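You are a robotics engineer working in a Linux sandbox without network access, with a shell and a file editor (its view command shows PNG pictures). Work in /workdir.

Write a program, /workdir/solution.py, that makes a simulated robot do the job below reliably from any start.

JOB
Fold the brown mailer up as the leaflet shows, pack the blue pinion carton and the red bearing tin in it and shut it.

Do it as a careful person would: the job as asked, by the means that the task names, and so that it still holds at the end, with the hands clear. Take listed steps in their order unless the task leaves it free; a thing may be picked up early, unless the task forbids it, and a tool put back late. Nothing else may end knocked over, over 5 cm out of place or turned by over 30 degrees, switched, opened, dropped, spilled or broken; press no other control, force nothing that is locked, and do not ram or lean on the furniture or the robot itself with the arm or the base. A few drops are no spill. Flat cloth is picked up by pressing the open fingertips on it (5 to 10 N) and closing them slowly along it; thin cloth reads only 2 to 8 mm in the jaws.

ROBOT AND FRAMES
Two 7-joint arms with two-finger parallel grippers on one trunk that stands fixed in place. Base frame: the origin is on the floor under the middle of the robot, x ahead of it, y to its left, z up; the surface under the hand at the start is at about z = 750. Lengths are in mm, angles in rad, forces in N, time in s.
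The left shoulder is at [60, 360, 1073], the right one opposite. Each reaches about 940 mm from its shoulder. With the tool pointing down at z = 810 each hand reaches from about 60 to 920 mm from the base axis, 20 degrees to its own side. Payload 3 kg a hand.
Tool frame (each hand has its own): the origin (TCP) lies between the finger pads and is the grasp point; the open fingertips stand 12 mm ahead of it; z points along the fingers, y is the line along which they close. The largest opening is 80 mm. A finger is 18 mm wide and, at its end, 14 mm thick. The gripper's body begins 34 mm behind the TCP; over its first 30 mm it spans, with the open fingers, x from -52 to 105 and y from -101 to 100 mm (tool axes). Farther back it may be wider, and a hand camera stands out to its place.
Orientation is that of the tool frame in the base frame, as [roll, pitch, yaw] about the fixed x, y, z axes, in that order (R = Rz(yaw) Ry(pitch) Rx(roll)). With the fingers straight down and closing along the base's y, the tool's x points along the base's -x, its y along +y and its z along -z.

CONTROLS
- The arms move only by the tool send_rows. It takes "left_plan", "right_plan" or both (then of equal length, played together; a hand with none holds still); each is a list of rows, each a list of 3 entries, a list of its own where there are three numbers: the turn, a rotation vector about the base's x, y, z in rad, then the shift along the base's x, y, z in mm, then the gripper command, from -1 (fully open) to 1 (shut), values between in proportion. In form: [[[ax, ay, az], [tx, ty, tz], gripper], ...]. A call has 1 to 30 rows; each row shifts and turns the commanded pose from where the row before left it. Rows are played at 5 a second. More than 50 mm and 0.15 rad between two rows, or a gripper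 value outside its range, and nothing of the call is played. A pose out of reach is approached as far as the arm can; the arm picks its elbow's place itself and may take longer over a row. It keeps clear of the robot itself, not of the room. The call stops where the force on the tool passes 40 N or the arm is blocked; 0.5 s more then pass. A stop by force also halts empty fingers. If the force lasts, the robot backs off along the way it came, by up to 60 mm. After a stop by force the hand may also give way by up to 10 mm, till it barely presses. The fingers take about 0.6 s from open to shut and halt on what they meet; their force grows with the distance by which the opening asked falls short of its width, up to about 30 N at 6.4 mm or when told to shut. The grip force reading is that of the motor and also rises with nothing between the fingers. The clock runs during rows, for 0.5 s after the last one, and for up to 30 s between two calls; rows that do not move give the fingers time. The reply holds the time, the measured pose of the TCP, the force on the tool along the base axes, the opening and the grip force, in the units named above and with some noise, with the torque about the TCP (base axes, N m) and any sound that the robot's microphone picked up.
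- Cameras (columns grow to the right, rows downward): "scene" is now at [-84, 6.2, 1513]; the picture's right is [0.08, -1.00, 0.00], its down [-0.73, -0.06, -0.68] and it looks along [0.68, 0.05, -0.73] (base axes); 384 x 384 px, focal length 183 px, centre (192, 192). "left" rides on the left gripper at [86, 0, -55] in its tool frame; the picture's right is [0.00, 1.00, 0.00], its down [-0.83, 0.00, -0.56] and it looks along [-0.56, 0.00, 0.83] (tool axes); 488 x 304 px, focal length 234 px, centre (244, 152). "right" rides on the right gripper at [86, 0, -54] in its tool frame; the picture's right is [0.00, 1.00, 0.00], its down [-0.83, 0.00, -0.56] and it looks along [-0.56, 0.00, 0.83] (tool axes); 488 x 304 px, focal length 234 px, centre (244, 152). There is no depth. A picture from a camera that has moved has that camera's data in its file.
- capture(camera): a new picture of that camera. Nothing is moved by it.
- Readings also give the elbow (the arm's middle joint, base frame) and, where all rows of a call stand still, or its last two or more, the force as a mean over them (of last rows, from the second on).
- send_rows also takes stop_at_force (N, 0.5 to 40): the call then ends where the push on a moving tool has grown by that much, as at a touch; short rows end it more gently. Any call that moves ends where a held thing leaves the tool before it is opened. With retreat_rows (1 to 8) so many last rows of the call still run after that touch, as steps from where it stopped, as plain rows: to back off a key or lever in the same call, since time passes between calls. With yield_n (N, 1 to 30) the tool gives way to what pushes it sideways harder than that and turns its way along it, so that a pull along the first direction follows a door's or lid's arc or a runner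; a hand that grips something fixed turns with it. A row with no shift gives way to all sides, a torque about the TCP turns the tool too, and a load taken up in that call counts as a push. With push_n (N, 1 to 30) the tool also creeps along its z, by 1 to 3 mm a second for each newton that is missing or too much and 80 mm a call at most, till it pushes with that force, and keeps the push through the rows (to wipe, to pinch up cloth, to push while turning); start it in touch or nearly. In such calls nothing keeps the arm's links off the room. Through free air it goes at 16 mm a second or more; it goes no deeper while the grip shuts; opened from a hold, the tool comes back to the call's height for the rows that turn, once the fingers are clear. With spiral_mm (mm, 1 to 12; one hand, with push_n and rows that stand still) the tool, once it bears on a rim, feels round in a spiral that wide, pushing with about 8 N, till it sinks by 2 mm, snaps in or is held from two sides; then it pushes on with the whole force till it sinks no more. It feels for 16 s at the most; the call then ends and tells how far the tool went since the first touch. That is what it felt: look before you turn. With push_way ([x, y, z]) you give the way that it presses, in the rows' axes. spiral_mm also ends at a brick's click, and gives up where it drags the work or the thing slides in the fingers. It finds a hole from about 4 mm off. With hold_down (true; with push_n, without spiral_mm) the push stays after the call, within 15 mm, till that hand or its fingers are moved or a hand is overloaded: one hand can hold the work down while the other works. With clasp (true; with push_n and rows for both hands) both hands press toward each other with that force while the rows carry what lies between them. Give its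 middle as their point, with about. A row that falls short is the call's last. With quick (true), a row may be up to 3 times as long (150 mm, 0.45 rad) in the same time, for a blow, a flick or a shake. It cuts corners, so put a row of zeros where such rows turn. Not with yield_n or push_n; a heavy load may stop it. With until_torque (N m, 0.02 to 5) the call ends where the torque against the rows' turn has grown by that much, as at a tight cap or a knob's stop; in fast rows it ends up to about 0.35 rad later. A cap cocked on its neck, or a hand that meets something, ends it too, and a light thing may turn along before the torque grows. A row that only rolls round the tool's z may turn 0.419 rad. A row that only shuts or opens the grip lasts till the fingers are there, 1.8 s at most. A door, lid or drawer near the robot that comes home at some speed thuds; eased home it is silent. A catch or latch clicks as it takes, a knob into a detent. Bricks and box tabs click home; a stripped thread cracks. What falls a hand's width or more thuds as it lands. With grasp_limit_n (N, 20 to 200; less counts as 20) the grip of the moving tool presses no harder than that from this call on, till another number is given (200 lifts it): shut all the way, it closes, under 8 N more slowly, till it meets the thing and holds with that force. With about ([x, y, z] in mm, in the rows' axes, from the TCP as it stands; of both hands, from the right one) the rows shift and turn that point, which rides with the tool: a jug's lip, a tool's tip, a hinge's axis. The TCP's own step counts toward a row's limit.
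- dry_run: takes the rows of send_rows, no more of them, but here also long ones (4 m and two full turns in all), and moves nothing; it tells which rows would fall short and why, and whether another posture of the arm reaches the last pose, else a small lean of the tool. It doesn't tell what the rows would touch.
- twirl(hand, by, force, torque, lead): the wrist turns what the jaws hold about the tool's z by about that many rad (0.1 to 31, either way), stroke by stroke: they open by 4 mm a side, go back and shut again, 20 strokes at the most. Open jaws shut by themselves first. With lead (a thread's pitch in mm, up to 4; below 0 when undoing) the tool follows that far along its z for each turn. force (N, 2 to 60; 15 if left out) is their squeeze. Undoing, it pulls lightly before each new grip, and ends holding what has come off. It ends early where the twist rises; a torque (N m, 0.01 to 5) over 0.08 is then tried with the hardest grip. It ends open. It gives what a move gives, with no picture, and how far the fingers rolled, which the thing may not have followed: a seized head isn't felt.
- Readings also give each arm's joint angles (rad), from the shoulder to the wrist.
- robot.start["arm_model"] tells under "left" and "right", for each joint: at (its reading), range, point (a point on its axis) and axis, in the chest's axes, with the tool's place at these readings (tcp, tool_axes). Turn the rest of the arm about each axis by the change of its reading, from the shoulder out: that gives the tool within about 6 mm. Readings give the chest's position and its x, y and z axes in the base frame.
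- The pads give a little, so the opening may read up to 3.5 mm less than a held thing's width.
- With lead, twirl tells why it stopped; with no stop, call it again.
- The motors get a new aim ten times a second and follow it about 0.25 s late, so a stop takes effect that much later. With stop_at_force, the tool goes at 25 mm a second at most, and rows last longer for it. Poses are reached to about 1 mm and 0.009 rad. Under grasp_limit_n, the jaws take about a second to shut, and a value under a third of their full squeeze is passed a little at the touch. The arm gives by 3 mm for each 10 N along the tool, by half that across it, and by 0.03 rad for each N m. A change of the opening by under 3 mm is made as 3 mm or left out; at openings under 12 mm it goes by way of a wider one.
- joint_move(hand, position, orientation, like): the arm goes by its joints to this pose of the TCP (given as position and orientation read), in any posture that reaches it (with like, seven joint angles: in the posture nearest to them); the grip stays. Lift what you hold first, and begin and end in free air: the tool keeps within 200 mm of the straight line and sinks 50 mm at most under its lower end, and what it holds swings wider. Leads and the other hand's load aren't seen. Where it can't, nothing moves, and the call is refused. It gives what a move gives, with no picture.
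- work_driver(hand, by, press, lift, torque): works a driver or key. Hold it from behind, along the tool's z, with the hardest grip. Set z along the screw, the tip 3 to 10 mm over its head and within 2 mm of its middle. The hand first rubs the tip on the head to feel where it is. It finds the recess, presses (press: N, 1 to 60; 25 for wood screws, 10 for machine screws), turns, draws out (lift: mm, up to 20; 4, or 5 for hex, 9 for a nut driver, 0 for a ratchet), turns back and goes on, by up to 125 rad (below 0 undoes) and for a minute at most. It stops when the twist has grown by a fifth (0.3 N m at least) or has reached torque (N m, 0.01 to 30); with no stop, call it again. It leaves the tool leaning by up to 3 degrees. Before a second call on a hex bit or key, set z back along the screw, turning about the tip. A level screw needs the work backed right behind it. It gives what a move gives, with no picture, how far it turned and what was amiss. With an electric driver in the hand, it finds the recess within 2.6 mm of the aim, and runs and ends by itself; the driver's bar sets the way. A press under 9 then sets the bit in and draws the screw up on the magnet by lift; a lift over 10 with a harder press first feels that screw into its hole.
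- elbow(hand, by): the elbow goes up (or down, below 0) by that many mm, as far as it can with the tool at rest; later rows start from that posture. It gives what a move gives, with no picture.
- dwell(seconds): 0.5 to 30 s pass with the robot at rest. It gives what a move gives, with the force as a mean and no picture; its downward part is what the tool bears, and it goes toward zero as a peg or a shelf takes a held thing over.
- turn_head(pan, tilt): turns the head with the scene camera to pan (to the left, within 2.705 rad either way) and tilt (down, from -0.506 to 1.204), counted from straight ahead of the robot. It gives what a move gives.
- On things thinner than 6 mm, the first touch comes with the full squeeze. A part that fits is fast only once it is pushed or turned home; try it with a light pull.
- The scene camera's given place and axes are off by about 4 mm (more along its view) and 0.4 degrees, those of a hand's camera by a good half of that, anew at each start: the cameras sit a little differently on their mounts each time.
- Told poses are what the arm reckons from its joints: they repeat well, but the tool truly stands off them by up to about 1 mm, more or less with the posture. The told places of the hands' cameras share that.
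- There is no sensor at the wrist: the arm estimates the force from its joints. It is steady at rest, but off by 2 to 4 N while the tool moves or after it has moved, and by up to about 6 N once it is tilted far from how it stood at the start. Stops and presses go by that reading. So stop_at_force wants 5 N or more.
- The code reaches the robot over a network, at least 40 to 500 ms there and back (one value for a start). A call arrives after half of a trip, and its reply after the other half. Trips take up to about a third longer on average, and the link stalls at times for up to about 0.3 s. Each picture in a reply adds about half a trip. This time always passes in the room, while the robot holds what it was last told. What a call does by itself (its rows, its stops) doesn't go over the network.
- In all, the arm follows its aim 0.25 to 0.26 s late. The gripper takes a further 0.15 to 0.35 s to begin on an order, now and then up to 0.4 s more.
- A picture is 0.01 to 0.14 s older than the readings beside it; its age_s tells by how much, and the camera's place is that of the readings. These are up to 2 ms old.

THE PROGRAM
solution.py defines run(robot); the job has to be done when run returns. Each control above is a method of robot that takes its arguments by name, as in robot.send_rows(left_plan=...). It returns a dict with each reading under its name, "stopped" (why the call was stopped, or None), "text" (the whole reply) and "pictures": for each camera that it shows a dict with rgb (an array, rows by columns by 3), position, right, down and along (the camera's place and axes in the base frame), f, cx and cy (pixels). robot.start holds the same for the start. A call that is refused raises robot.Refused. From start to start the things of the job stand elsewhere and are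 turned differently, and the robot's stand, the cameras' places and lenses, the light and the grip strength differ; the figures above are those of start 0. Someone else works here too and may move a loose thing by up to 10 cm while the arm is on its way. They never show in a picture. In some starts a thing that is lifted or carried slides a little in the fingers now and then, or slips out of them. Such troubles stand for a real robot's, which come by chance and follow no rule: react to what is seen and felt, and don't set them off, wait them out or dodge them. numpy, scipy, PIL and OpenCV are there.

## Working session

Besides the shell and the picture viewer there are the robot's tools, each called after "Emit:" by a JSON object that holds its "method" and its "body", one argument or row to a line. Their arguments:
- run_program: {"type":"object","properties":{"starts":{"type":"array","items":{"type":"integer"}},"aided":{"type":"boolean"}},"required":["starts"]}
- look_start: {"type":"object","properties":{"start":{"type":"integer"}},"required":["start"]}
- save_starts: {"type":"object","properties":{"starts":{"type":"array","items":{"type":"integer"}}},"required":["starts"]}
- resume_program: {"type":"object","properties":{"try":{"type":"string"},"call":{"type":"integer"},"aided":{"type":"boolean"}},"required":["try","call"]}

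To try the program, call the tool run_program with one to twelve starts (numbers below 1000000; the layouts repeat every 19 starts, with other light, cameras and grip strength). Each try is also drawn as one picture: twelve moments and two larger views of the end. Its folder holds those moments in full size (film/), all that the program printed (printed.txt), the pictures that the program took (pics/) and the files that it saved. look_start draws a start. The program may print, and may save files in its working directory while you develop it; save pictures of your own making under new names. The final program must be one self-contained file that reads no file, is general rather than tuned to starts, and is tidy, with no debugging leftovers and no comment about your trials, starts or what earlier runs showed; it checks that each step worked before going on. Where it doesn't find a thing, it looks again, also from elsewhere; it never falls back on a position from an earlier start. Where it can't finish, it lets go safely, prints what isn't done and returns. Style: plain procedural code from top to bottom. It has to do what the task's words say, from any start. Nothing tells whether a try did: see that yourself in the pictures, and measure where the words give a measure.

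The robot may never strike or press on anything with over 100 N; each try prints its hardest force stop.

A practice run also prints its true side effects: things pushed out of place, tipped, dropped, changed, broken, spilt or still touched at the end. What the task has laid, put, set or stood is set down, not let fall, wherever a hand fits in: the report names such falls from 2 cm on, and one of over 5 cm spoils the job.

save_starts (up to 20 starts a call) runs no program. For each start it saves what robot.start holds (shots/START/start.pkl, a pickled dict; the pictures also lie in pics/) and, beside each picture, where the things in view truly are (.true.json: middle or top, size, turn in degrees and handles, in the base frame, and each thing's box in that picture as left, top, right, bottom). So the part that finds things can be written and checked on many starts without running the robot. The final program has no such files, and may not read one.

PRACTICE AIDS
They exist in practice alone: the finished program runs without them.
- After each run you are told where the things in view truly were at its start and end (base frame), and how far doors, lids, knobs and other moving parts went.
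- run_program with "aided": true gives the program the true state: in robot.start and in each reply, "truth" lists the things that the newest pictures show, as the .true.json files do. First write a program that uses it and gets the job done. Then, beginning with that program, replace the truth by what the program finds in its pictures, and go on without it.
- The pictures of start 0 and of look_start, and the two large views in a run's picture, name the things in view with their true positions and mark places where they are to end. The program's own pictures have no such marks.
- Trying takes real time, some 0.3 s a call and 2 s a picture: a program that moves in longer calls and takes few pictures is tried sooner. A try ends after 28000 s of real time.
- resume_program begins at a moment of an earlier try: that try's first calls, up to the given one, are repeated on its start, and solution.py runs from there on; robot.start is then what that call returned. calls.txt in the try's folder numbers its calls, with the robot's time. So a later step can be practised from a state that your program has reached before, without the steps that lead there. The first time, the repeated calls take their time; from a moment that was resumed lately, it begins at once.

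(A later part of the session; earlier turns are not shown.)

View /workdir/runs/002_start0/film.png

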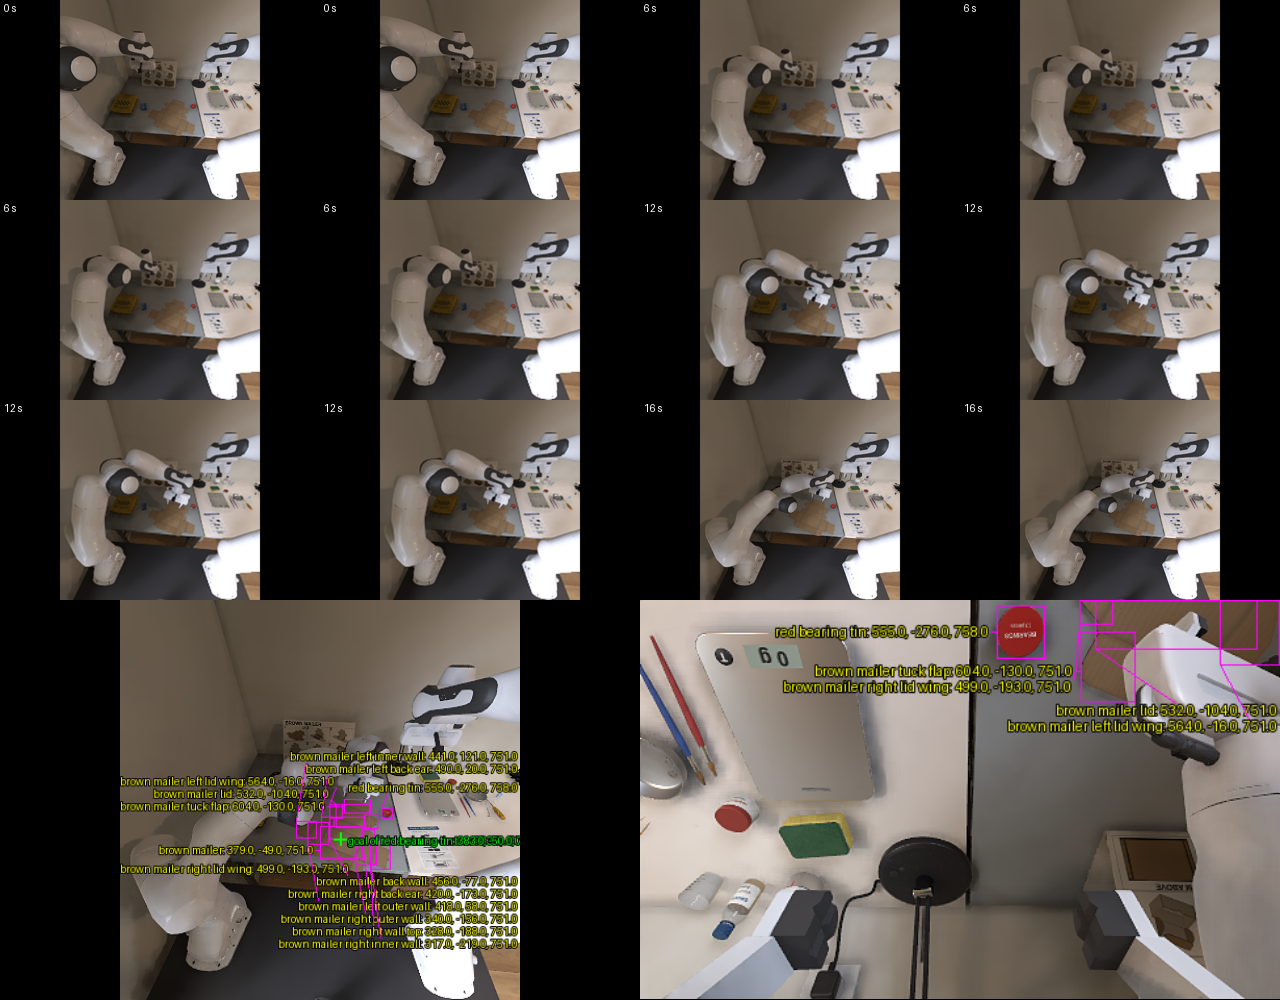

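```bash
cd /workdir; python3 -c "
import cv2,numpy as np
d='runs/002_start0/pics/'
f=lambda n,k=2:cv2.resize(cv2.imread(d+n+'_left.png')[::-1,::-1],None,fx=k,fy=k,interpolation=cv2.INTER_CUBIC)
g=lambda i:np.clip(i*1.5,0,255).astype(np.uint8)
cv2.imwrite('m.png',g(np.vstack([np.hstack([f('004'),f('006')]),np.hstack([f('009'),f('011')])])))
cv2.imwrite('m2.png',g(np.vstack([np.hstack([f('013'),f('016')]),np.hstack([f('018'),f('020')])])))
cv2.imwrite('m3.png',g(f('002',4)))
"
```

```text
(no output)
```

View /workdir/m.png

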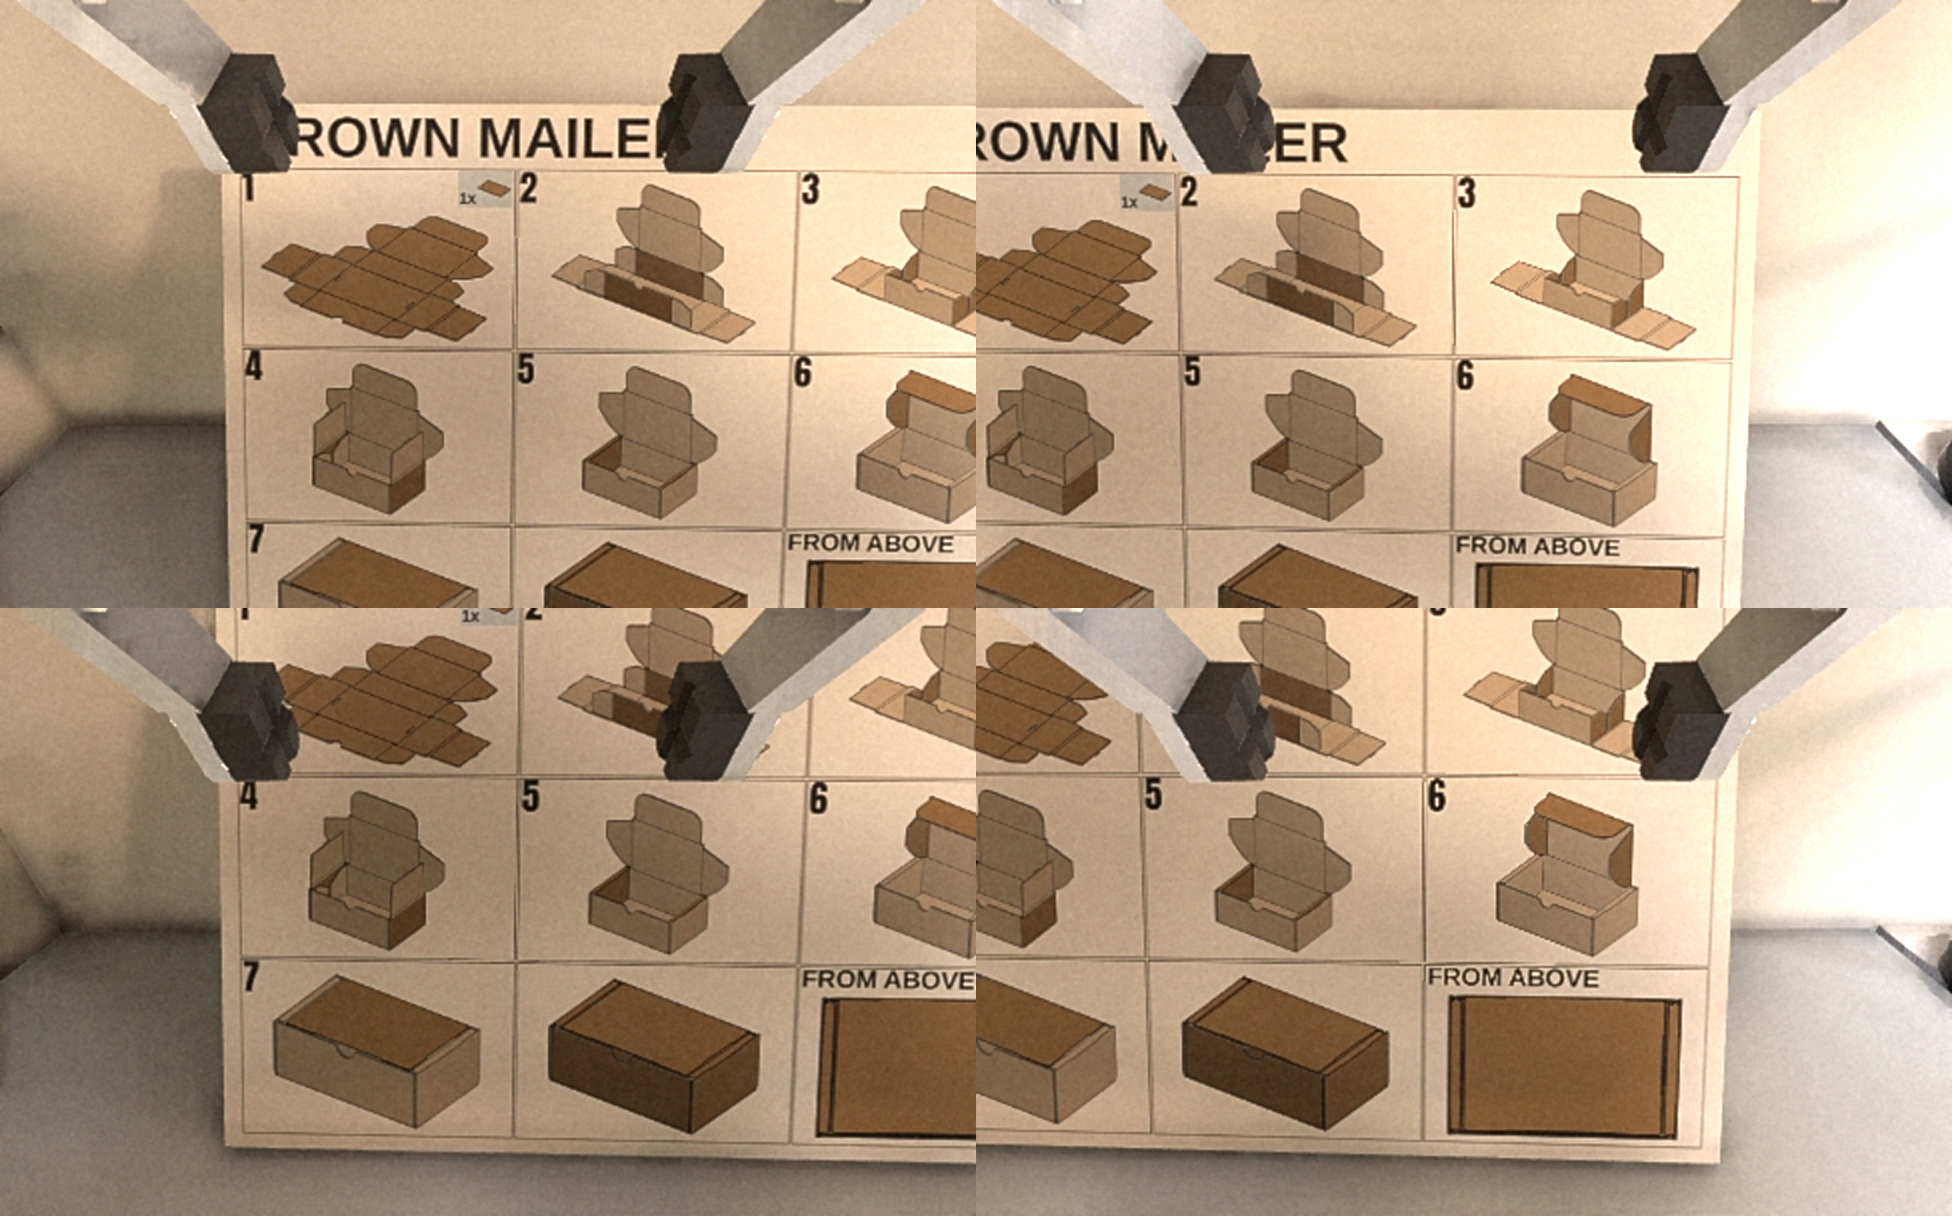

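View /workdir/m2.png

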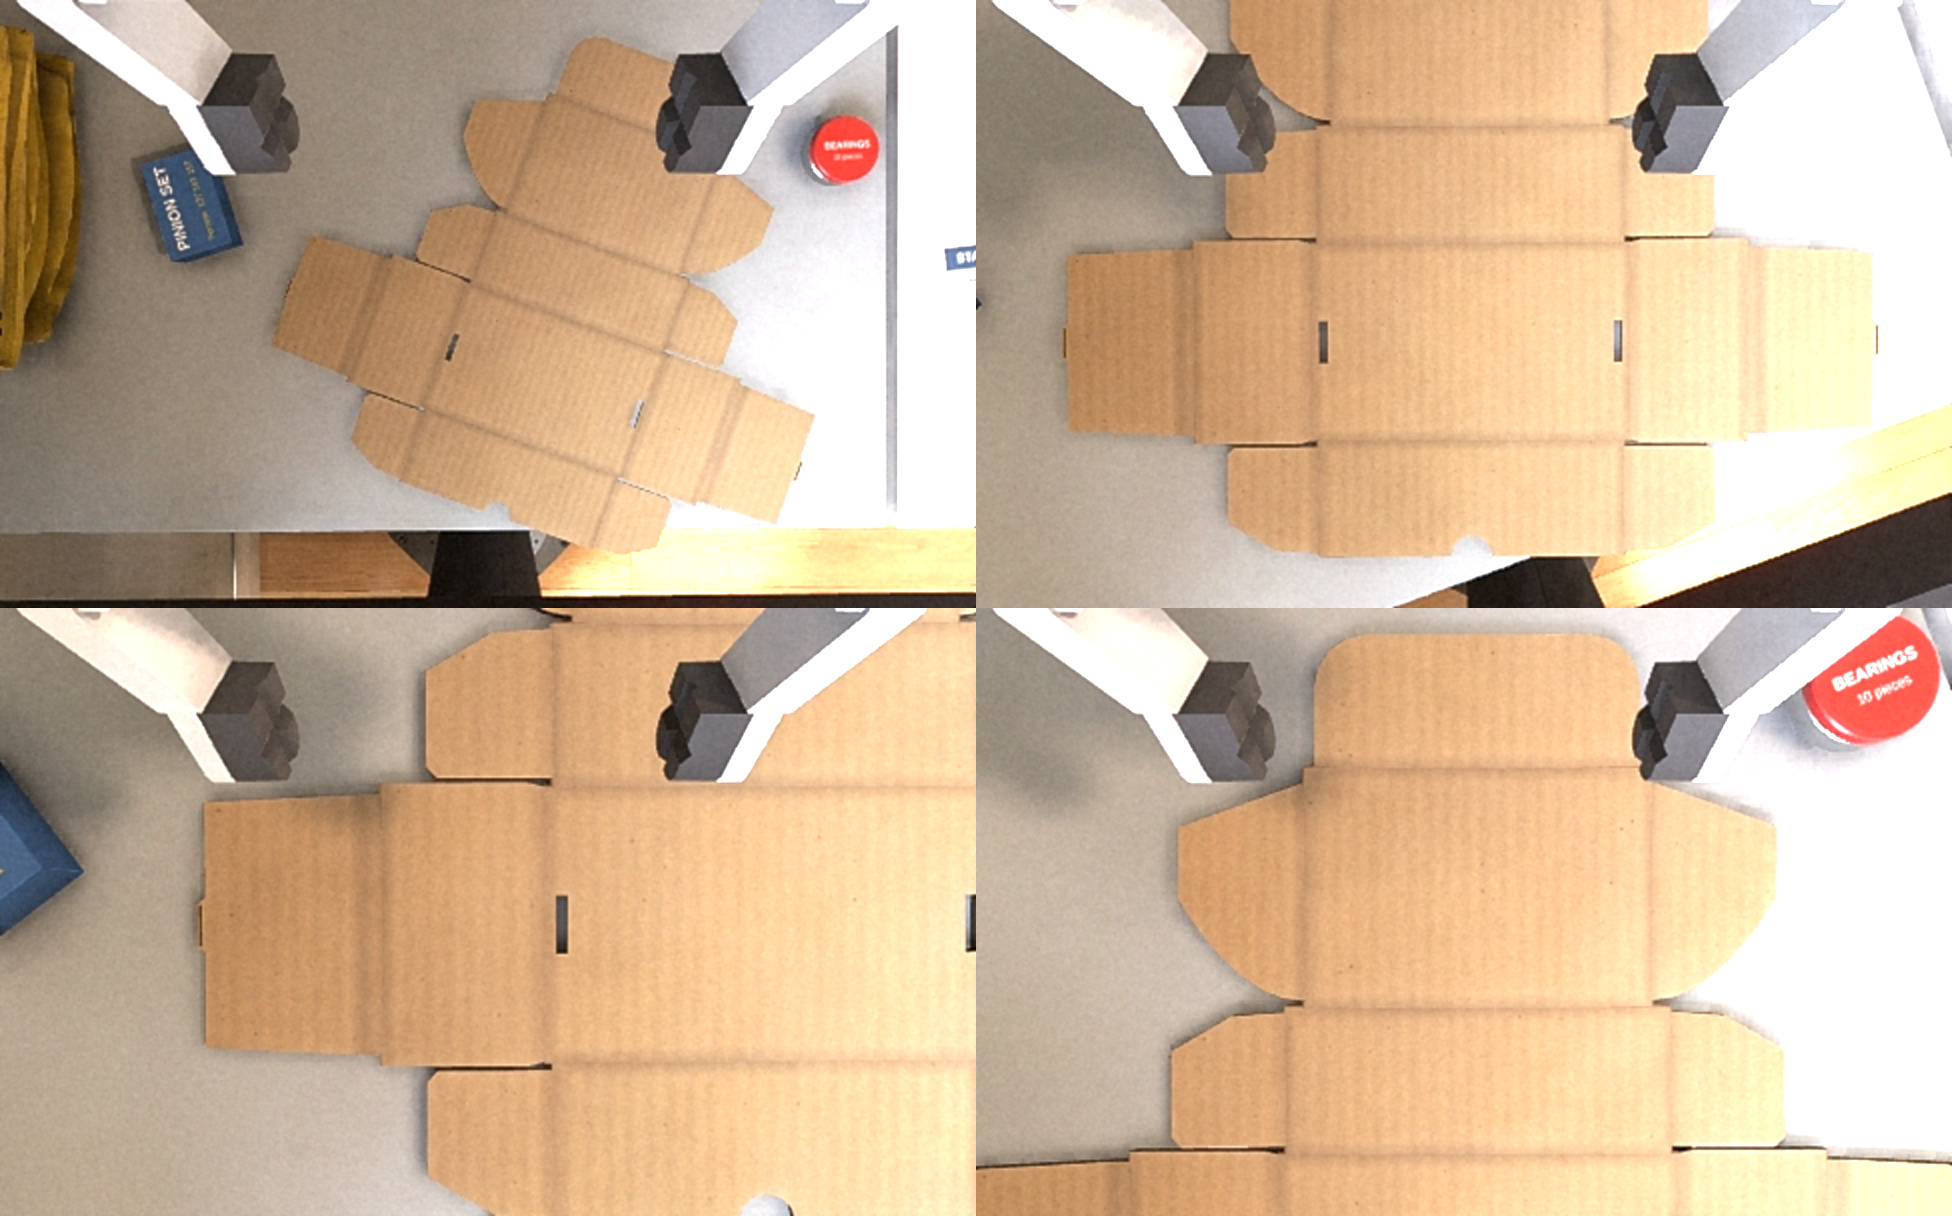

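```bash
cd /workdir; python3 - <<'E'
import ast
L=open('runs/002_start0/printed.txt').read().split('\n')
cur=[]
for l in L:
    if l.startswith("{'name'"): cur.append(ast.literal_eval(l)['name'].replace('brown mailer','bm'))
    elif cur: print(len(cur),cur); cur=[]
E
cat runs/002_start0/pics/016_left.json; ls runs
```

```text
14 ['bm', 'blue pinion carton', 'bm inside', 'red bearing tin', 'mailer leaflet', 'desk lamp', 'bm right lid wing', 'parts scale', 'bm tuck flap', 'parts scale tare button', 'instruction sheet', 'bm lid', 'bm right back ear', 'bm left lid wing']
13 ['bm', 'blue pinion carton', 'bm inside', 'red bearing tin', 'mailer leaflet', 'desk lamp', 'bm right lid wing', 'parts scale', 'bm tuck flap', 'parts scale tare button', 'instruction sheet', 'bm lid', 'bm right back ear']
14 ['bm', 'blue pinion carton', 'bm inside', 'red bearing tin', 'mailer leaflet', 'desk lamp', 'bm right lid wing', 'parts scale', 'bm tuck flap', 'parts scale tare button', 'instruction sheet', 'bm left lid wing', 'bm lid', 'bm right back ear']
16 ['bm', 'blue pinion carton', 'bm inside', 'red bearing tin', 'mailer leaflet', 'desk lamp', 'bm right lid wing', 'bm left lid wing', 'parts scale', 'bm tuck flap', 'yellow club t-shirt', 'parts scale tare button', 'instruction sheet', 'folded yellow club t-shirt', 'bm lid', 'bm right back ear']
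16 ['bm', 'blue pinion carton', 'bm inside', 'red bearing tin', 'mailer leaflet', 'bm left lid wing', 'bm tuck flap', 'desk lamp', 'bm lid', 'bm right lid wing', 'bm left back ear', 'parts scale', 'parts scale tare button', 'instruction sheet', 'bm right back ear', 'bm back wall']
16 ['bm', 'blue pinion carton', 'bm inside', 'red bearing tin', 'bm left back ear', 'bm back wall', 'bm left outer wall', 'bm left lid wing', 'bm left wall top', 'bm lid', 'bm left inner wall', 'bm left front ear', 'bm front wall', 'bm tuck flap', 'bm right back ear', 'bm right lid wing']
16 ['bm', 'blue pinion carton', 'bm inside', 'red bearing tin', 'bm back wall', 'bm left back ear', 'bm lid', 'bm right back ear', 'bm left outer wall', 'bm right outer wall', 'bm left lid wing', 'bm front wall', 'bm right lid wing', 'bm left wall top', 'bm right wall top', 'bm left front ear']
16 ['bm', 'blue pinion carton', 'bm inside', 'red bearing tin', 'bm left back ear', 'bm left outer wall', 'bm left wall top', 'bm left inner wall', 'bm back wall', 'bm left lid wing', 'bm left front ear', 'bm lid', 'bm front wall', 'bm right back ear', 'bm tuck flap', 'bm right outer wall']
16 ['bm', 'blue pinion carton', 'bm inside', 'red bearing tin', 'bm lid', 'bm tuck flap', 'bm left lid wing', 'bm right lid wing', 'bm back wall', 'bm left back ear', 'bm right back ear', 'bm left outer wall', 'bm right outer wall', 'bm left wall top', 'bm right wall top', 'bm left inner wall']
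{"position": [400.3, -50.6, 998.3], "right": [0.3434, 0.9392, 0.0013], "down": [0.9391, -0.3434, -0.002], "along": [-0.0014, 0.0019, -1.0], "f": 234.3, "cx": 244.0, "cy": 152.0, "age_s": 0.049}002_start0
```

```bash
cd /workdir; cat > rect.py <<'E'
import cv2,json,numpy as np,sys
def load(p):
    c=json.load(open(p+'.json')); c['rgb']=cv2.imread(p+'.png')[:,:,::-1].copy(); return c
def proj(c,P):
    d=P-np.array(c['position']); z=d@np.array(c['along'])
    return np.stack([c['cx']+c['f']*(d@np.array(c['right']))/z, c['cy']+c['f']*(d@np.array(c['down']))/z],-1)
def rect(c,o,yaw,ur,vr,s,z=753):
    U=np.array([np.cos(yaw),np.sin(yaw),0]);V=np.array([-np.sin(yaw),np.cos(yaw),0])
    u=np.arange(ur[1],ur[0],-1/s);v=np.arange(vr[1],vr[0],-1/s)
    P=np.array([o[0],o[1],z])+u[:,None,None]*U+v[None,:,None]*V
    q=proj(c,P).astype(np.float32)-0.5
    return cv2.remap(c['rgb'],q[...,0],q[...,1],cv2.INTER_CUBIC)
if __name__=='__main__':
    out=[]
    for n,ur,vr in [('018',(-120,130),(-20,230)),('020',(30,280),(-125,125))]:
        c=load('runs/002_start0/pics/'+n+'_left')
        s=4
        im=rect(c,(379,-49),np.radians(-20),ur,vr,s)[:,:,::-1].copy()
        for u in range(ur[0]//20*20,ur[1],20):
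            y=int((ur[1]-u)*s); cv2.line(im,(0,y),(2000,y),(255,0,0),1); cv2.putText(im,str(u),(0,y),0,.5,(0,0,255))
        for v in range(vr[0]//20*20,vr[1],20):
            x=int((vr[1]-v)*s); cv2.line(im,(x,0),(x,2000),(255,0,0),1); cv2.putText(im,str(v),(x,12),0,.5,(0,0,255))
        out.append(im)
    cv2.imwrite('m.png',np.hstack(out))
E
python3 rect.py
```

```text
(no output)
```

View /workdir/m.png

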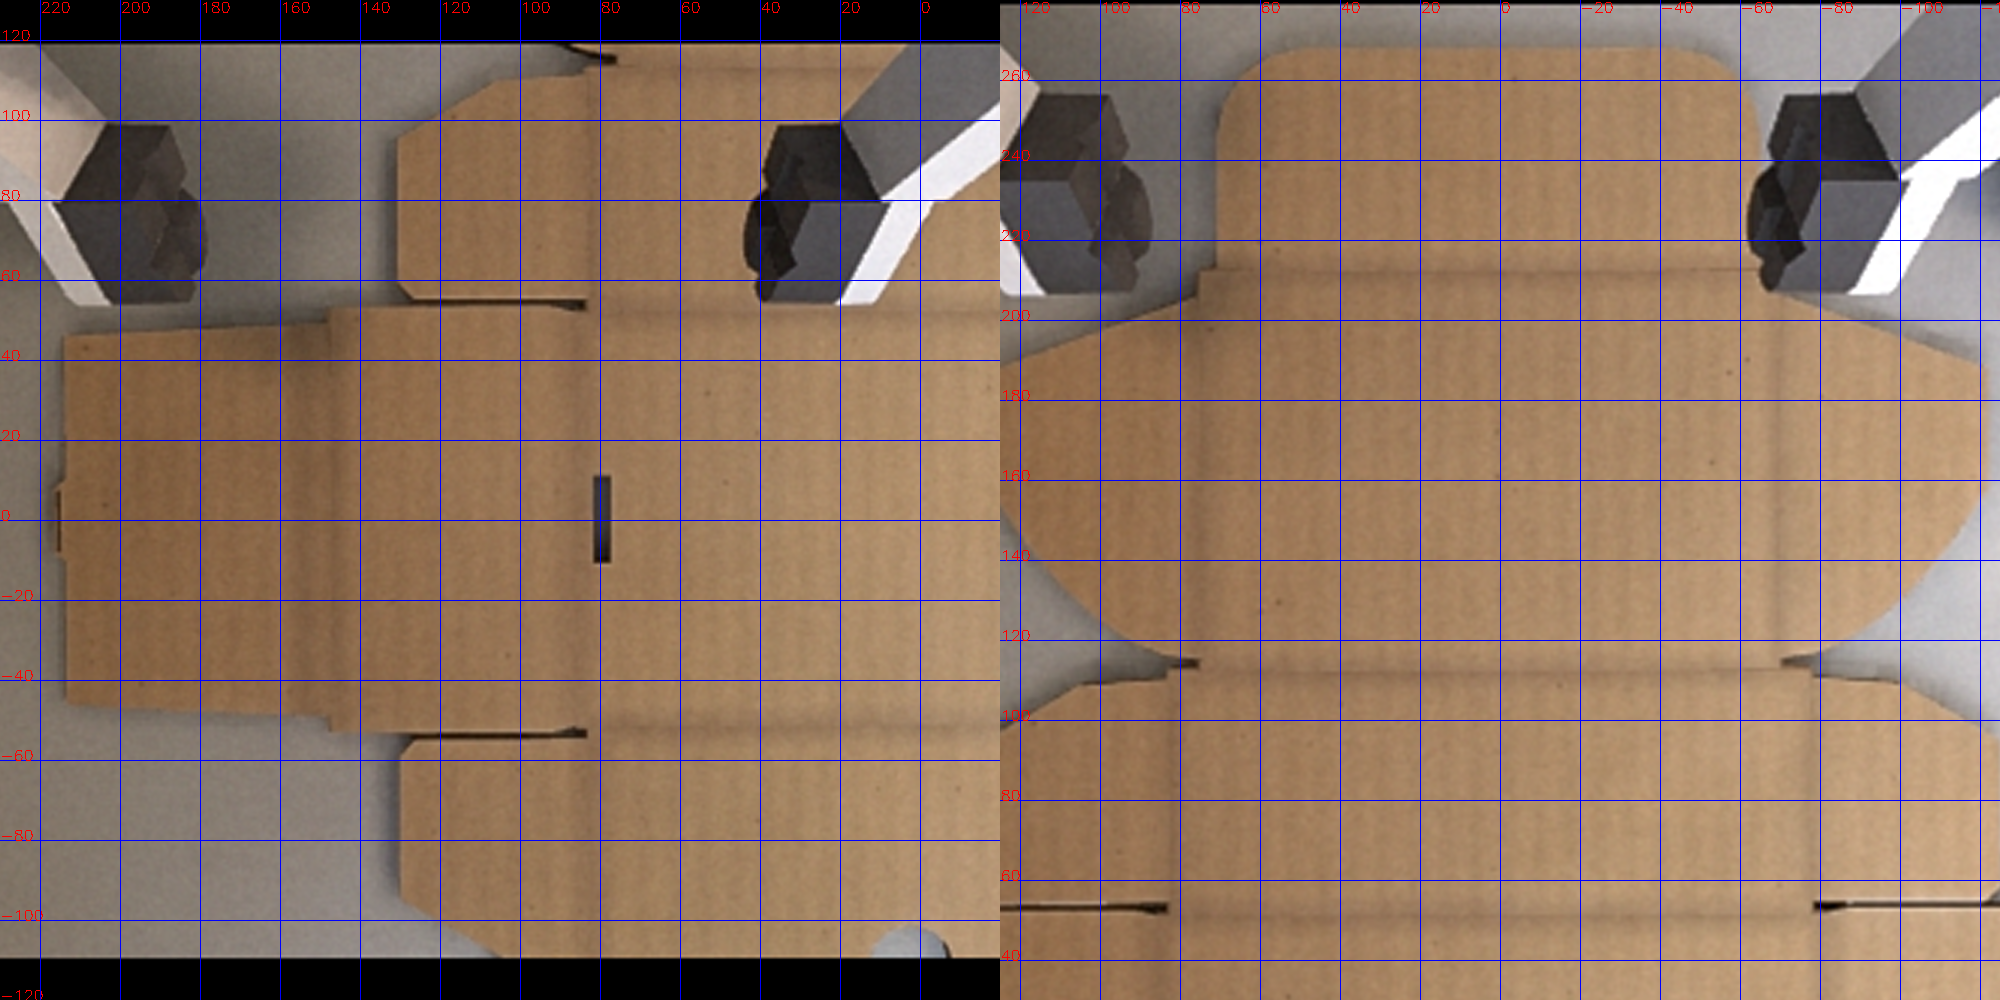

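```bash
mkdir -p /workdir/dev; cd /workdir; cat > dev/lib.py <<'E'
import numpy as np, json, pickle
from scipy.spatial.transform import Rotation as Rot
np.set_printoptions(precision=1,suppress=True,linewidth=200)
S={}
A=lambda *x: np.array(x,float)
def unit(v):
    v=np.array(v,float); return v/np.linalg.norm(v)
def log(*a):
    with open('log.txt','a') as f: print(*a,file=f)
def init(robot):
    S['robot']=robot; S['r']=robot.start; S['parts']={}; S['n']=0
    S['g']={h:(1-robot.start[h+'_finger_gap']/40 if robot.start[h+'_gripper_force']<3 else 1) for h in('left','right')}
    S['g']={h:float(np.clip(g,-1,1)) for h,g in S['g'].items()}
    S['cmd']={h:meas(h) for h in('left','right')}
    note(robot.start)
def setframe(o,yaw):
    c,s=np.cos(yaw),np.sin(yaw); S['o']=np.array(o,float); S['M']=np.array([[c,-s,0],[s,c,0],[0,0,1]])
def note(r):
    S['r']={**S['r'],**r}
    S['now']={t['name']:t for t in r.get('truth',[])}
    S['parts'].update(S['now'])
def meas(h):
    r=S['r']; return np.array(r[h+'_position']), Rot.from_euler('xyz',r[h+'_orientation']).as_matrix()
def loc(p): return S['M'].T@(np.array(p)-S['o'])
def wor(p): return S['M']@np.array(p,float)+S['o']
def ori(z,x):
    z=unit(z); x=np.array(x,float); x=unit(x-z*(x@z)); return np.stack([x,np.cross(z,x),z],1)
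SHORT={'front wall':'F','back wall':'B','left front ear':'lfe','right front ear':'rfe','left back ear':'lbe','right back ear':'rbe','left outer wall':'lO','left wall top':'lT','left inner wall':'lI','right outer wall':'rO','right wall top':'rT','right inner wall':'rI','lid':'Lid','tuck flap':'tuck','left lid wing':'lw','right lid wing':'rw'}
def state():
    s=''
    for k,v in SHORT.items():
        t=S['now'].get('brown mailer '+k)
        if t and abs(t['now'])>0.5: s+=' %s=%.0f'%(v,t['now'])
    t=S['now'].get('brown mailer')
    if t: s+=' | box %s yaw %.0f tilt %s'%(loc(t['centre']),t['yaw']+90-np.degrees(np.arctan2(S['M'][1,0],S['M'][0,0])),t['tilt'])
    return s
def report(tag,hs):
    r=S['r']; s='%d %s t=%.0f'%(S['n'],tag,r['clock'])
    for h in hs:
        p,R=meas(h); s+=' %s p%s e%s F%s g%.1f'%(h[0],loc(p),S['M'].T@(p-S['cmd'][h][0]),S['M'].T@np.array(r[h+'_force']),r[h+'_finger_gap'])
    if r['stopped']: s+=' STOP '+str(r['stopped'])
    ex=[l for l in r['text'].split('\n') if not l.startswith(('left_','right_','clock','chest','head','left joints','right joints','truth'))]
    log(s+state(),*ex)
def call(name,**kw):
    S['n']+=1; r=getattr(S['robot'],name)(**kw); note(r); return r
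def rows_for(h,wps):
    p0,R0=S['cmd'][h]; g0=S['g'][h]; rows=[]
    for p,R,g in wps:
        rows.append([[float(x) for x in Rot.from_matrix(R@R0.T).as_rotvec()],[float(x) for x in p-p0],float(g)]); p0,R0=p,R
    return rows
def go(tag='',step=40,turn=.14,still=0,**kw):
    """left/right: list of (local TCP, local R, grip or None); same count when both"""
    plans={h:kw.pop(h) for h in('left','right') if h in kw}
    cur={h:(*S['cmd'][h],S['g'][h]) for h in plans}; out={h:[] for h in plans}
    for i in range(max(len(v) for v in plans.values())):
        tg={}
        for h,v in plans.items():
            w=v[min(i,len(v)-1)]
            tg[h]=(wor(w[0]),S['M']@w[1],w[2] if len(w)>2 and w[2] is not None else cur[h][2])
        rv={h:Rot.from_matrix(tg[h][1]@cur[h][1].T).as_rotvec() for h in plans}
        n=max(int(max(np.linalg.norm(tg[h][0]-cur[h][0])/step,np.linalg.norm(rv[h])/turn))+1 for h in plans)
        for h in plans:
            for k in range(1,n+1):
                out[h].append((cur[h][0]+(tg[h][0]-cur[h][0])*k/n,Rot.from_rotvec(rv[h]*k/n).as_matrix()@cur[h][1],tg[h][2]))
        cur=tg
    for h in plans: out[h]+=[out[h][-1]]*still
    N=len(out[h])
    for i in range(0,N,30):
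        r=call('send_rows',**{h+'_plan':rows_for(h,out[h][i:i+30]) for h in plans},**kw)
        for h in plans:
            p,R,g=out[h][i:i+30][-1]; S['cmd'][h]=(p,R); S['g'][h]=g
        report(tag,list(plans))
        if r['stopped'] or 'push_n' in kw:
            for h in plans: S['cmd'][h]=meas(h)
        if r['stopped']: break
    return r
def here(h):
    p,R=S['cmd'][h]; return loc(p),S['M'].T@R
def snap(c):
    r=call('capture',camera=c); log('%d snap %s'%(S['n'],c)+state()); return r['pictures'][c]
CT=np.array([[0,1,0],[-.826,0,-.5636],[-.5636,0,.826]]).T
def campose(pos,at,down):
    al=unit(np.array(at,float)-pos); d=np.array(down,float); d=unit(d-al*(d@al))
    R=np.stack([np.cross(d,al),d,al],1)@CT.T
    u,_,vt=np.linalg.svd(R);R=u@vt
    return np.array(pos,float)-R@A(86,0,-55),R
def truthframe():
    t=S['parts']['brown mailer']; o=np.array(t['centre']); k=np.array(S['parts']['brown mailer tuck flap']['centre'])-o
    setframe([o[0],o[1],750],np.arctan2(k[1],k[0]))
def tip(p,R): return np.array(p,float)-12*R[:,2],R
rad=np.radians
E
cat > dev/mk.sh <<'E'
#!/bin/bash
cd /workdir; cat dev/lib.py "$@" > solution.py; python3 -m py_compile solution.py
E
chmod +x dev/mk.sh
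cat > dev/e1.py <<'E'

def run(robot):
    init(robot); truthframe()
    D=ori([0,0,-1],[-1,0,0])
    # right hand held level in front of the left camera
    go('pose',right=[(A(0,-60,250),D,-1)])
    go('cam',left=[(A(100,250,330),D),campose(A(0,110,255),A(0,-60,255),[0,0,1])+(-1,)])
    snap('left')
    go('shut',right=[(A(0,-60,250),D,1)],still=4)
    snap('left')
    D2=ori([0,0,-1],[0,1,0])
    go('turn',right=[(A(0,-60,250),D2,1)])
    snap('left')
    D2=ori([0,0,-1],[0,-1,0])
    go('turn',right=[(A(0,-60,250),D,1),(A(0,-60,250),D2,1)])
    snap('left')
    go('open',right=[(A(0,-60,250),D2,0)],still=4)
    snap('left')
    go('up',left=[(A(100,250,330),here('left')[1]),(A(100,250,330),D)],right=[(A(0,-60,250),D,1)])
    go('down',right=[(A(0,-20,25),D,1)])
    for z in [16,15,14,13,12,11,10]:
        go('z%d'%z,right=[(A(0,-20,z),D,1)],still=3)
    go('up',right=[(A(0,-20,25),D,1),(A(200,-180,25),D,1)])
    for z in [14,13,12,11,10,9,8]:
        go('z%d'%z,right=[(A(200,-180,z),D,1)],still=3)
    go('up',right=[(A(200,-180,100),D,1)])
E
dev/mk.sh dev/e1.py
```

```text
(no output)
```

Emit:
{"method": "run_program", "body": {
  "starts": [5],
  "aided": true
}}

```text
start 5: the program crashed; ended at 0 s after 0 calls; force stops 0; side effects: none; picture: runs/003_start5/film.png
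truly, at the start (base frame, mm): brown mailer middle [434.0, -8.0, 751.0], turned -94.0 degrees; blue pinion carton middle [538.0, 269.0, 759.0], turned 21.0 degrees; brown mailer inside top [438.0, -8.0, 753.0], turned -94.0 degrees; red bearing tin middle [535.0, -203.0, 758.0], turned -56.0 degrees; brown mailer left inner wall middle [447.0, 172.0, 751.0], turned to -0.0 degrees (shut 90.0, open 0.0); brown mailer left wall top middle [444.0, 140.0, 751.0], turned to -0.0 degrees (shut 90.0, open 0.0); brown mailer left back ear middle [521.0, 89.0, 751.0], turned to 0.0 degrees (shut 90.0, open 0.0); brown mailer left outer wall middle [442.0, 106.0, 751.0], turned to -0.0 degrees (shut 90.0, open 0.0); brown mailer left lid wing middle [603.0, 75.0, 751.0], turned to 0.0 degrees (shut 90.0, open 0.0); brown mailer right lid wing middle [589.0, -113.0, 751.0], turned to 0.0 degrees (shut 90.0, open 0.0); parts scale middle [665.0, -500.0, 759.0], turned -90.0 degrees; yellow club t-shirt middle [511.0, 462.0, 802.0], its own corners (two of the hem, then the upper outer ends) [[631.0, 483.0, 805.0], [628.0, 418.0, 800.0], [541.0, 391.0, 801.0], [545.0, 534.0, 803.0]], the middle of its top edge [636.0, 462.0, 799.0], 27% lying open; brown mailer right back ear middle [507.0, -116.0, 751.0], turned to 0.0 degrees (shut 90.0, open 0.0); brown mailer right inner wall middle [421.0, -188.0, 751.0], turned to -0.0 degrees (shut 90.0, open 0.0); brown mailer left front ear middle [361.0, 100.0, 751.0], turned to -0.0 degrees (shut 90.0, open 0.0); folded yellow club t-shirt middle [531.0, 469.0, 781.0], turned -89.0 degrees
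truly, at the end (base frame, mm): brown mailer middle [434.0, -8.0, 751.0], turned -94.0 degrees; blue pinion carton middle [538.0, 269.0, 759.0], turned 21.0 degrees; brown mailer inside top [438.0, -8.0, 753.0], turned -94.0 degrees; red bearing tin middle [535.0, -203.0, 758.0], turned -56.0 degrees; brown mailer left inner wall middle [447.0, 172.0, 751.0], turned to -0.0 degrees (shut 90.0, open 0.0); brown mailer left wall top middle [444.0, 140.0, 751.0], turned to -0.0 degrees (shut 90.0, open 0.0); brown mailer left back ear middle [521.0, 89.0, 751.0], turned to 0.0 degrees (shut 90.0, open 0.0); brown mailer left outer wall middle [442.0, 106.0, 751.0], turned to -0.0 degrees (shut 90.0, open 0.0); brown mailer left lid wing middle [603.0, 75.0, 751.0], turned to 0.0 degrees (shut 90.0, open 0.0); brown mailer right lid wing middle [589.0, -113.0, 751.0], turned to 0.0 degrees (shut 90.0, open 0.0); parts scale middle [665.0, -500.0, 759.0], turned -90.0 degrees; yellow club t-shirt middle [511.0, 462.0, 802.0], its own corners (two of the hem, then the upper outer ends) [[631.0, 483.0, 805.0], [628.0, 418.0, 800.0], [541.0, 391.0, 801.0], [545.0, 534.0, 803.0]], the middle of its top edge [636.0, 462.0, 799.0], 27% lying open; brown mailer right back ear middle [507.0, -116.0, 751.0], turned to 0.0 degrees (shut 90.0, open 0.0); brown mailer right inner wall middle [421.0, -188.0, 751.0], turned to -0.0 degrees (shut 90.0, open 0.0); brown mailer left front ear middle [361.0, 100.0, 751.0], turned to -0.0 degrees (shut 90.0, open 0.0); folded yellow club t-shirt middle [531.0, 469.0, 781.0], turned -89.0 degrees
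truly, parts that move: brown mailer left inner wall turns from 90 (shut) to 0 (open) degrees: -0 at the start, -0 to -0 on the way, -0 at the end; brown mailer left wall top turns from 90 (shut) to 0 (open) degrees: -0 at the start, -0 to -0 on the way, -0 at the end; brown mailer left back ear turns from 90 (shut) to 0 (open) degrees: 0 at the start, 0 to 0 on the way, 0 at the end; brown mailer left outer wall turns from 90 (shut) to 0 (open) degrees: -0 at the start, -0 to -0 on the way, -0 at the end; brown mailer left lid wing turns from 90 (shut) to 0 (open) degrees: 0 at the start, 0 to 0 on the way, 0 at the end; brown mailer right lid wing turns from 90 (shut) to 0 (open) degrees: 0 at the start, 0 to 0 on the way, 0 at the end; brown mailer right back ear turns from 90 (shut) to 0 (open) degrees: 0 at the start, 0 to 0 on the way, 0 at the end; brown mailer right inner wall turns from 90 (shut) to 0 (open) degrees: -0 at the start, -0 to -0 on the way, -0 at the end
Traceback (most recent call last):
  File "solution.py", line 94, in run
    init(robot); truthframe()
                 ~~~~~~~~~~^^
  File "solution.py", line 88, in truthframe
    t=S['parts']['brown mailer']; o=np.array(t['centre']); k=np.array(S['parts']['brown mailer tuck flap']['centre'])-o
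                                                                      ~~~~~~~~~~^^^^^^^^^^^^^^^^^^^^^^^^^^
KeyError: 'brown mailer tuck flap'
```

```bash
cd /workdir; d=$(ls -d runs/*|tail -1); ls $d $d/pics; cat $d/log.txt
```

```text
runs/003_start5:
film
film.png
pics
printed.txt
solution.py

runs/003_start5/pics:
000_left.json
000_left.png
000_right.json
000_right.png
000_scene.json
000_scene.pngcat: runs/003_start5/log.txt: No such file or directory
```

```bash
cd /workdir; cat > t2.py <<'E'
import json,numpy as np
from scipy.optimize import least_squares
obs=[];names=[]
for s in range(19):
    seen={}
    for c in ['scene','left','right']:
        for t in json.load(open(f'shots/{s}/pics/000_{c}.true.json'))['things']: seen[t['name']]=t
    for n,t in seen.items():
        if n.startswith('brown mailer') and 'inside' not in n:
            for k in ['centre','pivot']:
                if k in t: obs.append((s,(n[13:],k),t[k]))
            if 'handles' in t: obs.append((s,(n[13:],'h'),t['handles'][0]))
    names.append(seen['brown mailer'])
keys=sorted({o[1] for o in obs}-{('','centre')})
def res(x):
    r=[]
    for s,k,p in obs:
        o=x[3*s:3*s+2];a=x[3*s+2]
        m=np.zeros(2) if k==('','centre') else x[57+2*keys.index(k):][:2]
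        r+=list(o+np.array([[np.cos(a),-np.sin(a)],[np.sin(a),np.cos(a)]])@m-p[:2])
    for s in range(19): r.append((np.degrees(x[3*s+2])-90-names[s]['yaw'])*.5)
    return r
x0=np.concatenate([[*t['centre'][:2],np.radians(t['yaw']+90)] for t in names]+[np.zeros(2*len(keys))])
x=least_squares(res,x0).x
for i,k in enumerate(keys): print(k,np.round(x[57+2*i:][:2],1),sum(o[1]==k for o in obs))
json.dump(x[:57].reshape(19,3).tolist(),open('dev/poses.json','w'))
E
python3 t2.py
```

```text
('back wall', 'centre') [82.2 -0. ] 6
('back wall', 'pivot') [51.4 -0.1] 6
('front wall', 'centre') [-81.7  -0.1] 4
('front wall', 'pivot') [-51.5   0.1] 4
('left back ear', 'centre') [ 80.7 102.4] 16
('left back ear', 'h') [ 76.8 119.4] 16
('left back ear', 'pivot') [82.8 79.9] 16
('left front ear', 'centre') [-80.5 102.5] 9
('left front ear', 'h') [-76.7 119.5] 9
('left front ear', 'pivot') [-82.6  80. ] 9
('left inner wall', 'centre') [1.000e-01 1.807e+02] 18
('left inner wall', 'h') [ -0.  203.3] 18
('left inner wall', 'pivot') [1.000e-01 1.511e+02] 18
('left lid wing', 'centre') [162.6  94.3] 10
('left lid wing', 'h') [172.6 115.9] 10
('left lid wing', 'pivot') [160.6  72. ] 10
('left outer wall', 'centre') [ -0.  114.1] 14
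('left outer wall', 'pivot') [-0.  83.2] 14
('left wall top', 'centre') [  0.  147.8] 12
('left wall top', 'pivot') [1.000e-01 1.442e+02] 12
('lid', 'centre') [ 1.623e+02 -1.000e-01] 8
('lid', 'pivot') [112.5  -0.2] 8
('right back ear', 'centre') [  80.6 -102.6] 17
('right back ear', 'h') [  76.6 -119.5] 17
('right back ear', 'pivot') [ 82.8 -79.9] 17
('right front ear', 'centre') [ -80.8 -102.5] 7
('right front ear', 'h') [ -76.9 -119.6] 7
('right front ear', 'pivot') [-82.8 -80. ] 7
('right inner wall', 'centre') [-1.000e-01 -1.808e+02] 15
('right inner wall', 'h') [   0.  -203.2] 15
('right inner wall', 'pivot') [  -0.2 -151.2] 15
('right lid wing', 'centre') [162.3 -94.4] 13
('right lid wing', 'h') [ 172.3 -116.2] 13
('right lid wing', 'pivot') [160.6 -72.1] 13
('right outer wall', 'centre') [ 1.000e-01 -1.142e+02] 10
('right outer wall', 'pivot') [ -0.  -83.3] 10
('right wall top', 'centre') [  -0.2 -148. ] 10
('right wall top', 'pivot') [  -0.  -144.3] 10
('tuck flap', 'centre') [ 2.393e+02 -1.000e-01] 7
('tuck flap', 'h') [ 2.583e+02 -1.000e-01] 7
('tuck flap', 'pivot') [ 2.121e+02 -2.000e-01] 7
```

```bash
cd /workdir; python3 - <<'E'
s=open('dev/lib.py').read()
i=s.index('def truthframe'); j=s.index('def tip(')
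s=s[:i]+'''MODEL={'':(0,0),'back wall':(51.5,0),'front wall':(-51.5,0),'left back ear':(82.8,80),'left front ear':(-82.8,80),'right back ear':(82.8,-80),'right front ear':(-82.8,-80),'left inner wall':(0,151.1),'right inner wall':(0,-151.1),'left lid wing':(160.6,72),'right lid wing':(160.6,-72),'left outer wall':(0,83.2),'right outer wall':(0,-83.2),'left wall top':(0,144.2),'right wall top':(0,-144.2),'lid':(112.5,0),'tuck flap':(212.1,0)}
def truthframe():
    m=[];w=[]
    for k,v in MODEL.items():
        t=S['parts'].get(('brown mailer '+k).strip())
        if t: m.append(complex(*v)); w.append(complex(*t.get('pivot',t['centre'])[:2]))
    m=np.array(m);w=np.array(w); a=np.angle(np.sum((w-w.mean())*np.conj(m-m.mean()))); o=w.mean()-m.mean()*np.exp(1j*a)
    setframe([o.real,o.imag,750],a); log('frame',o.real,o.imag,a)
'''+s[j:]
open('dev/lib.py','w').write(s)
E
dev/mk.sh dev/e1.py
```

```text
(no output)
```

Emit:
{"method": "run_program", "body": {
  "starts": [5],
  "aided": true
}}

```text
start 5: the program ran to its end; ended at 57 s after 29 calls; force stops 3, the hardest at 51 N; side effects: none; picture: runs/004_start5/film.png
truly, at the start (base frame, mm): brown mailer middle [434.0, -8.0, 751.0], turned -94.0 degrees; blue pinion carton middle [538.0, 269.0, 759.0], turned 21.0 degrees; brown mailer inside top [438.0, -8.0, 753.0], turned -94.0 degrees; red bearing tin middle [535.0, -203.0, 758.0], turned -56.0 degrees; brown mailer left inner wall middle [447.0, 172.0, 751.0], turned to -0.0 degrees (shut 90.0, open 0.0); brown mailer left wall top middle [444.0, 140.0, 751.0], turned to -0.0 degrees (shut 90.0, open 0.0); brown mailer left back ear middle [521.0, 89.0, 751.0], turned to 0.0 degrees (shut 90.0, open 0.0); brown mailer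 left outer wall middle [442.0, 106.0, 751.0], turned to -0.0 degrees (shut 90.0, open 0.0); brown mailer left lid wing middle [603.0, 75.0, 751.0], turned to 0.0 degrees (shut 90.0, open 0.0); brown mailer right lid wing middle [589.0, -113.0, 751.0], turned to 0.0 degrees (shut 90.0, open 0.0); parts scale middle [665.0, -500.0, 759.0], turned -90.0 degrees; yellow club t-shirt middle [511.0, 462.0, 802.0], its own corners (two of the hem, then the upper outer ends) [[631.0, 483.0, 805.0], [628.0, 418.0, 800.0], [541.0, 391.0, 801.0], [545.0, 534.0, 803.0]], the middle of its top edge [636.0, 462.0, 799.0], 27% lying open; brown mailer right back ear middle [507.0, -116.0, 751.0], turned to 0.0 degrees (shut 90.0, open 0.0); brown mailer right inner wall middle [421.0, -188.0, 751.0], turned to -0.0 degrees (shut 90.0, open 0.0); brown mailer left front ear middle [361.0, 100.0, 751.0], turned to -0.0 degrees (shut 90.0, open 0.0); folded yellow club t-shirt middle [531.0, 469.0, 781.0], turned -89.0 degrees
truly, at the end (base frame, mm): brown mailer middle [434.0, -8.0, 751.0], turned -94.0 degrees; blue pinion carton middle [538.0, 269.0, 759.0], turned 21.0 degrees; brown mailer inside top [438.0, -8.0, 753.0], turned -94.0 degrees; red bearing tin middle [535.0, -203.0, 758.0], turned -56.0 degrees; brown mailer right lid wing middle [589.0, -113.0, 752.0], turned to 0.0 degrees (shut 90.0, open 0.0); brown mailer right back ear middle [507.0, -116.0, 752.0], turned to 0.0 degrees (shut 90.0, open 0.0); brown mailer tuck flap middle [672.0, -25.0, 751.0], turned to -0.0 degrees (shut 90.0, open 0.0); brown mailer lid middle [596.0, -19.0, 752.0], turned to -0.0 degrees (shut 90.0, open 0.0); brown mailer right inner wall middle [421.0, -188.0, 752.0], turned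 to -0.0 degrees (shut 90.0, open 0.0); brown mailer right wall top middle [423.0, -155.0, 752.0], turned to -0.0 degrees (shut 90.0, open 0.0); brown mailer right outer wall middle [426.0, -122.0, 752.0], turned to 0.0 degrees (shut 90.0, open 0.0); brown mailer back wall middle [516.0, -14.0, 752.0], turned to 0.0 degrees (shut 90.0, open 0.0); brown mailer left lid wing middle [603.0, 75.0, 752.0], turned to -0.0 degrees (shut 90.0, open 0.0); brown mailer right front ear middle [346.0, -104.0, 752.0], turned to 0.0 degrees (shut 90.0, open 0.0); parts scale middle [665.0, -500.0, 759.0], turned -90.0 degrees; desk lamp middle [846.0, -375.0, 978.0], turned -78.0 degrees
truly, parts that move: brown mailer left inner wall turns from 90 (shut) to 0 (open) degrees: -0 at the start, -0 to -0 on the way, -0 at the end; brown mailer left wall top turns from 90 (shut) to 0 (open) degrees: -0 at the start, -0 to -0 on the way, -0 at the end; brown mailer left back ear turns from 90 (shut) to 0 (open) degrees: 0 at the start, 0 to 0 on the way, 0 at the end; brown mailer left outer wall turns from 90 (shut) to 0 (open) degrees: -0 at the start, -0 to -0 on the way, 0 at the end; brown mailer left lid wing turns from 90 (shut) to 0 (open) degrees: 0 at the start, 0 to 0 on the way, -0 at the end; brown mailer right lid wing turns from 90 (shut) to 0 (open) degrees: 0 at the start, 0 to 0 on the way, 0 at the end; brown mailer right back ear turns from 90 (shut) to 0 (open) degrees: 0 at the start, 0 to 0 on the way, 0 at the end; brown mailer right inner wall turns from 90 (shut) to 0 (open) degrees: -0 at the start, -0 to -0 on the way, -0 at the end
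```

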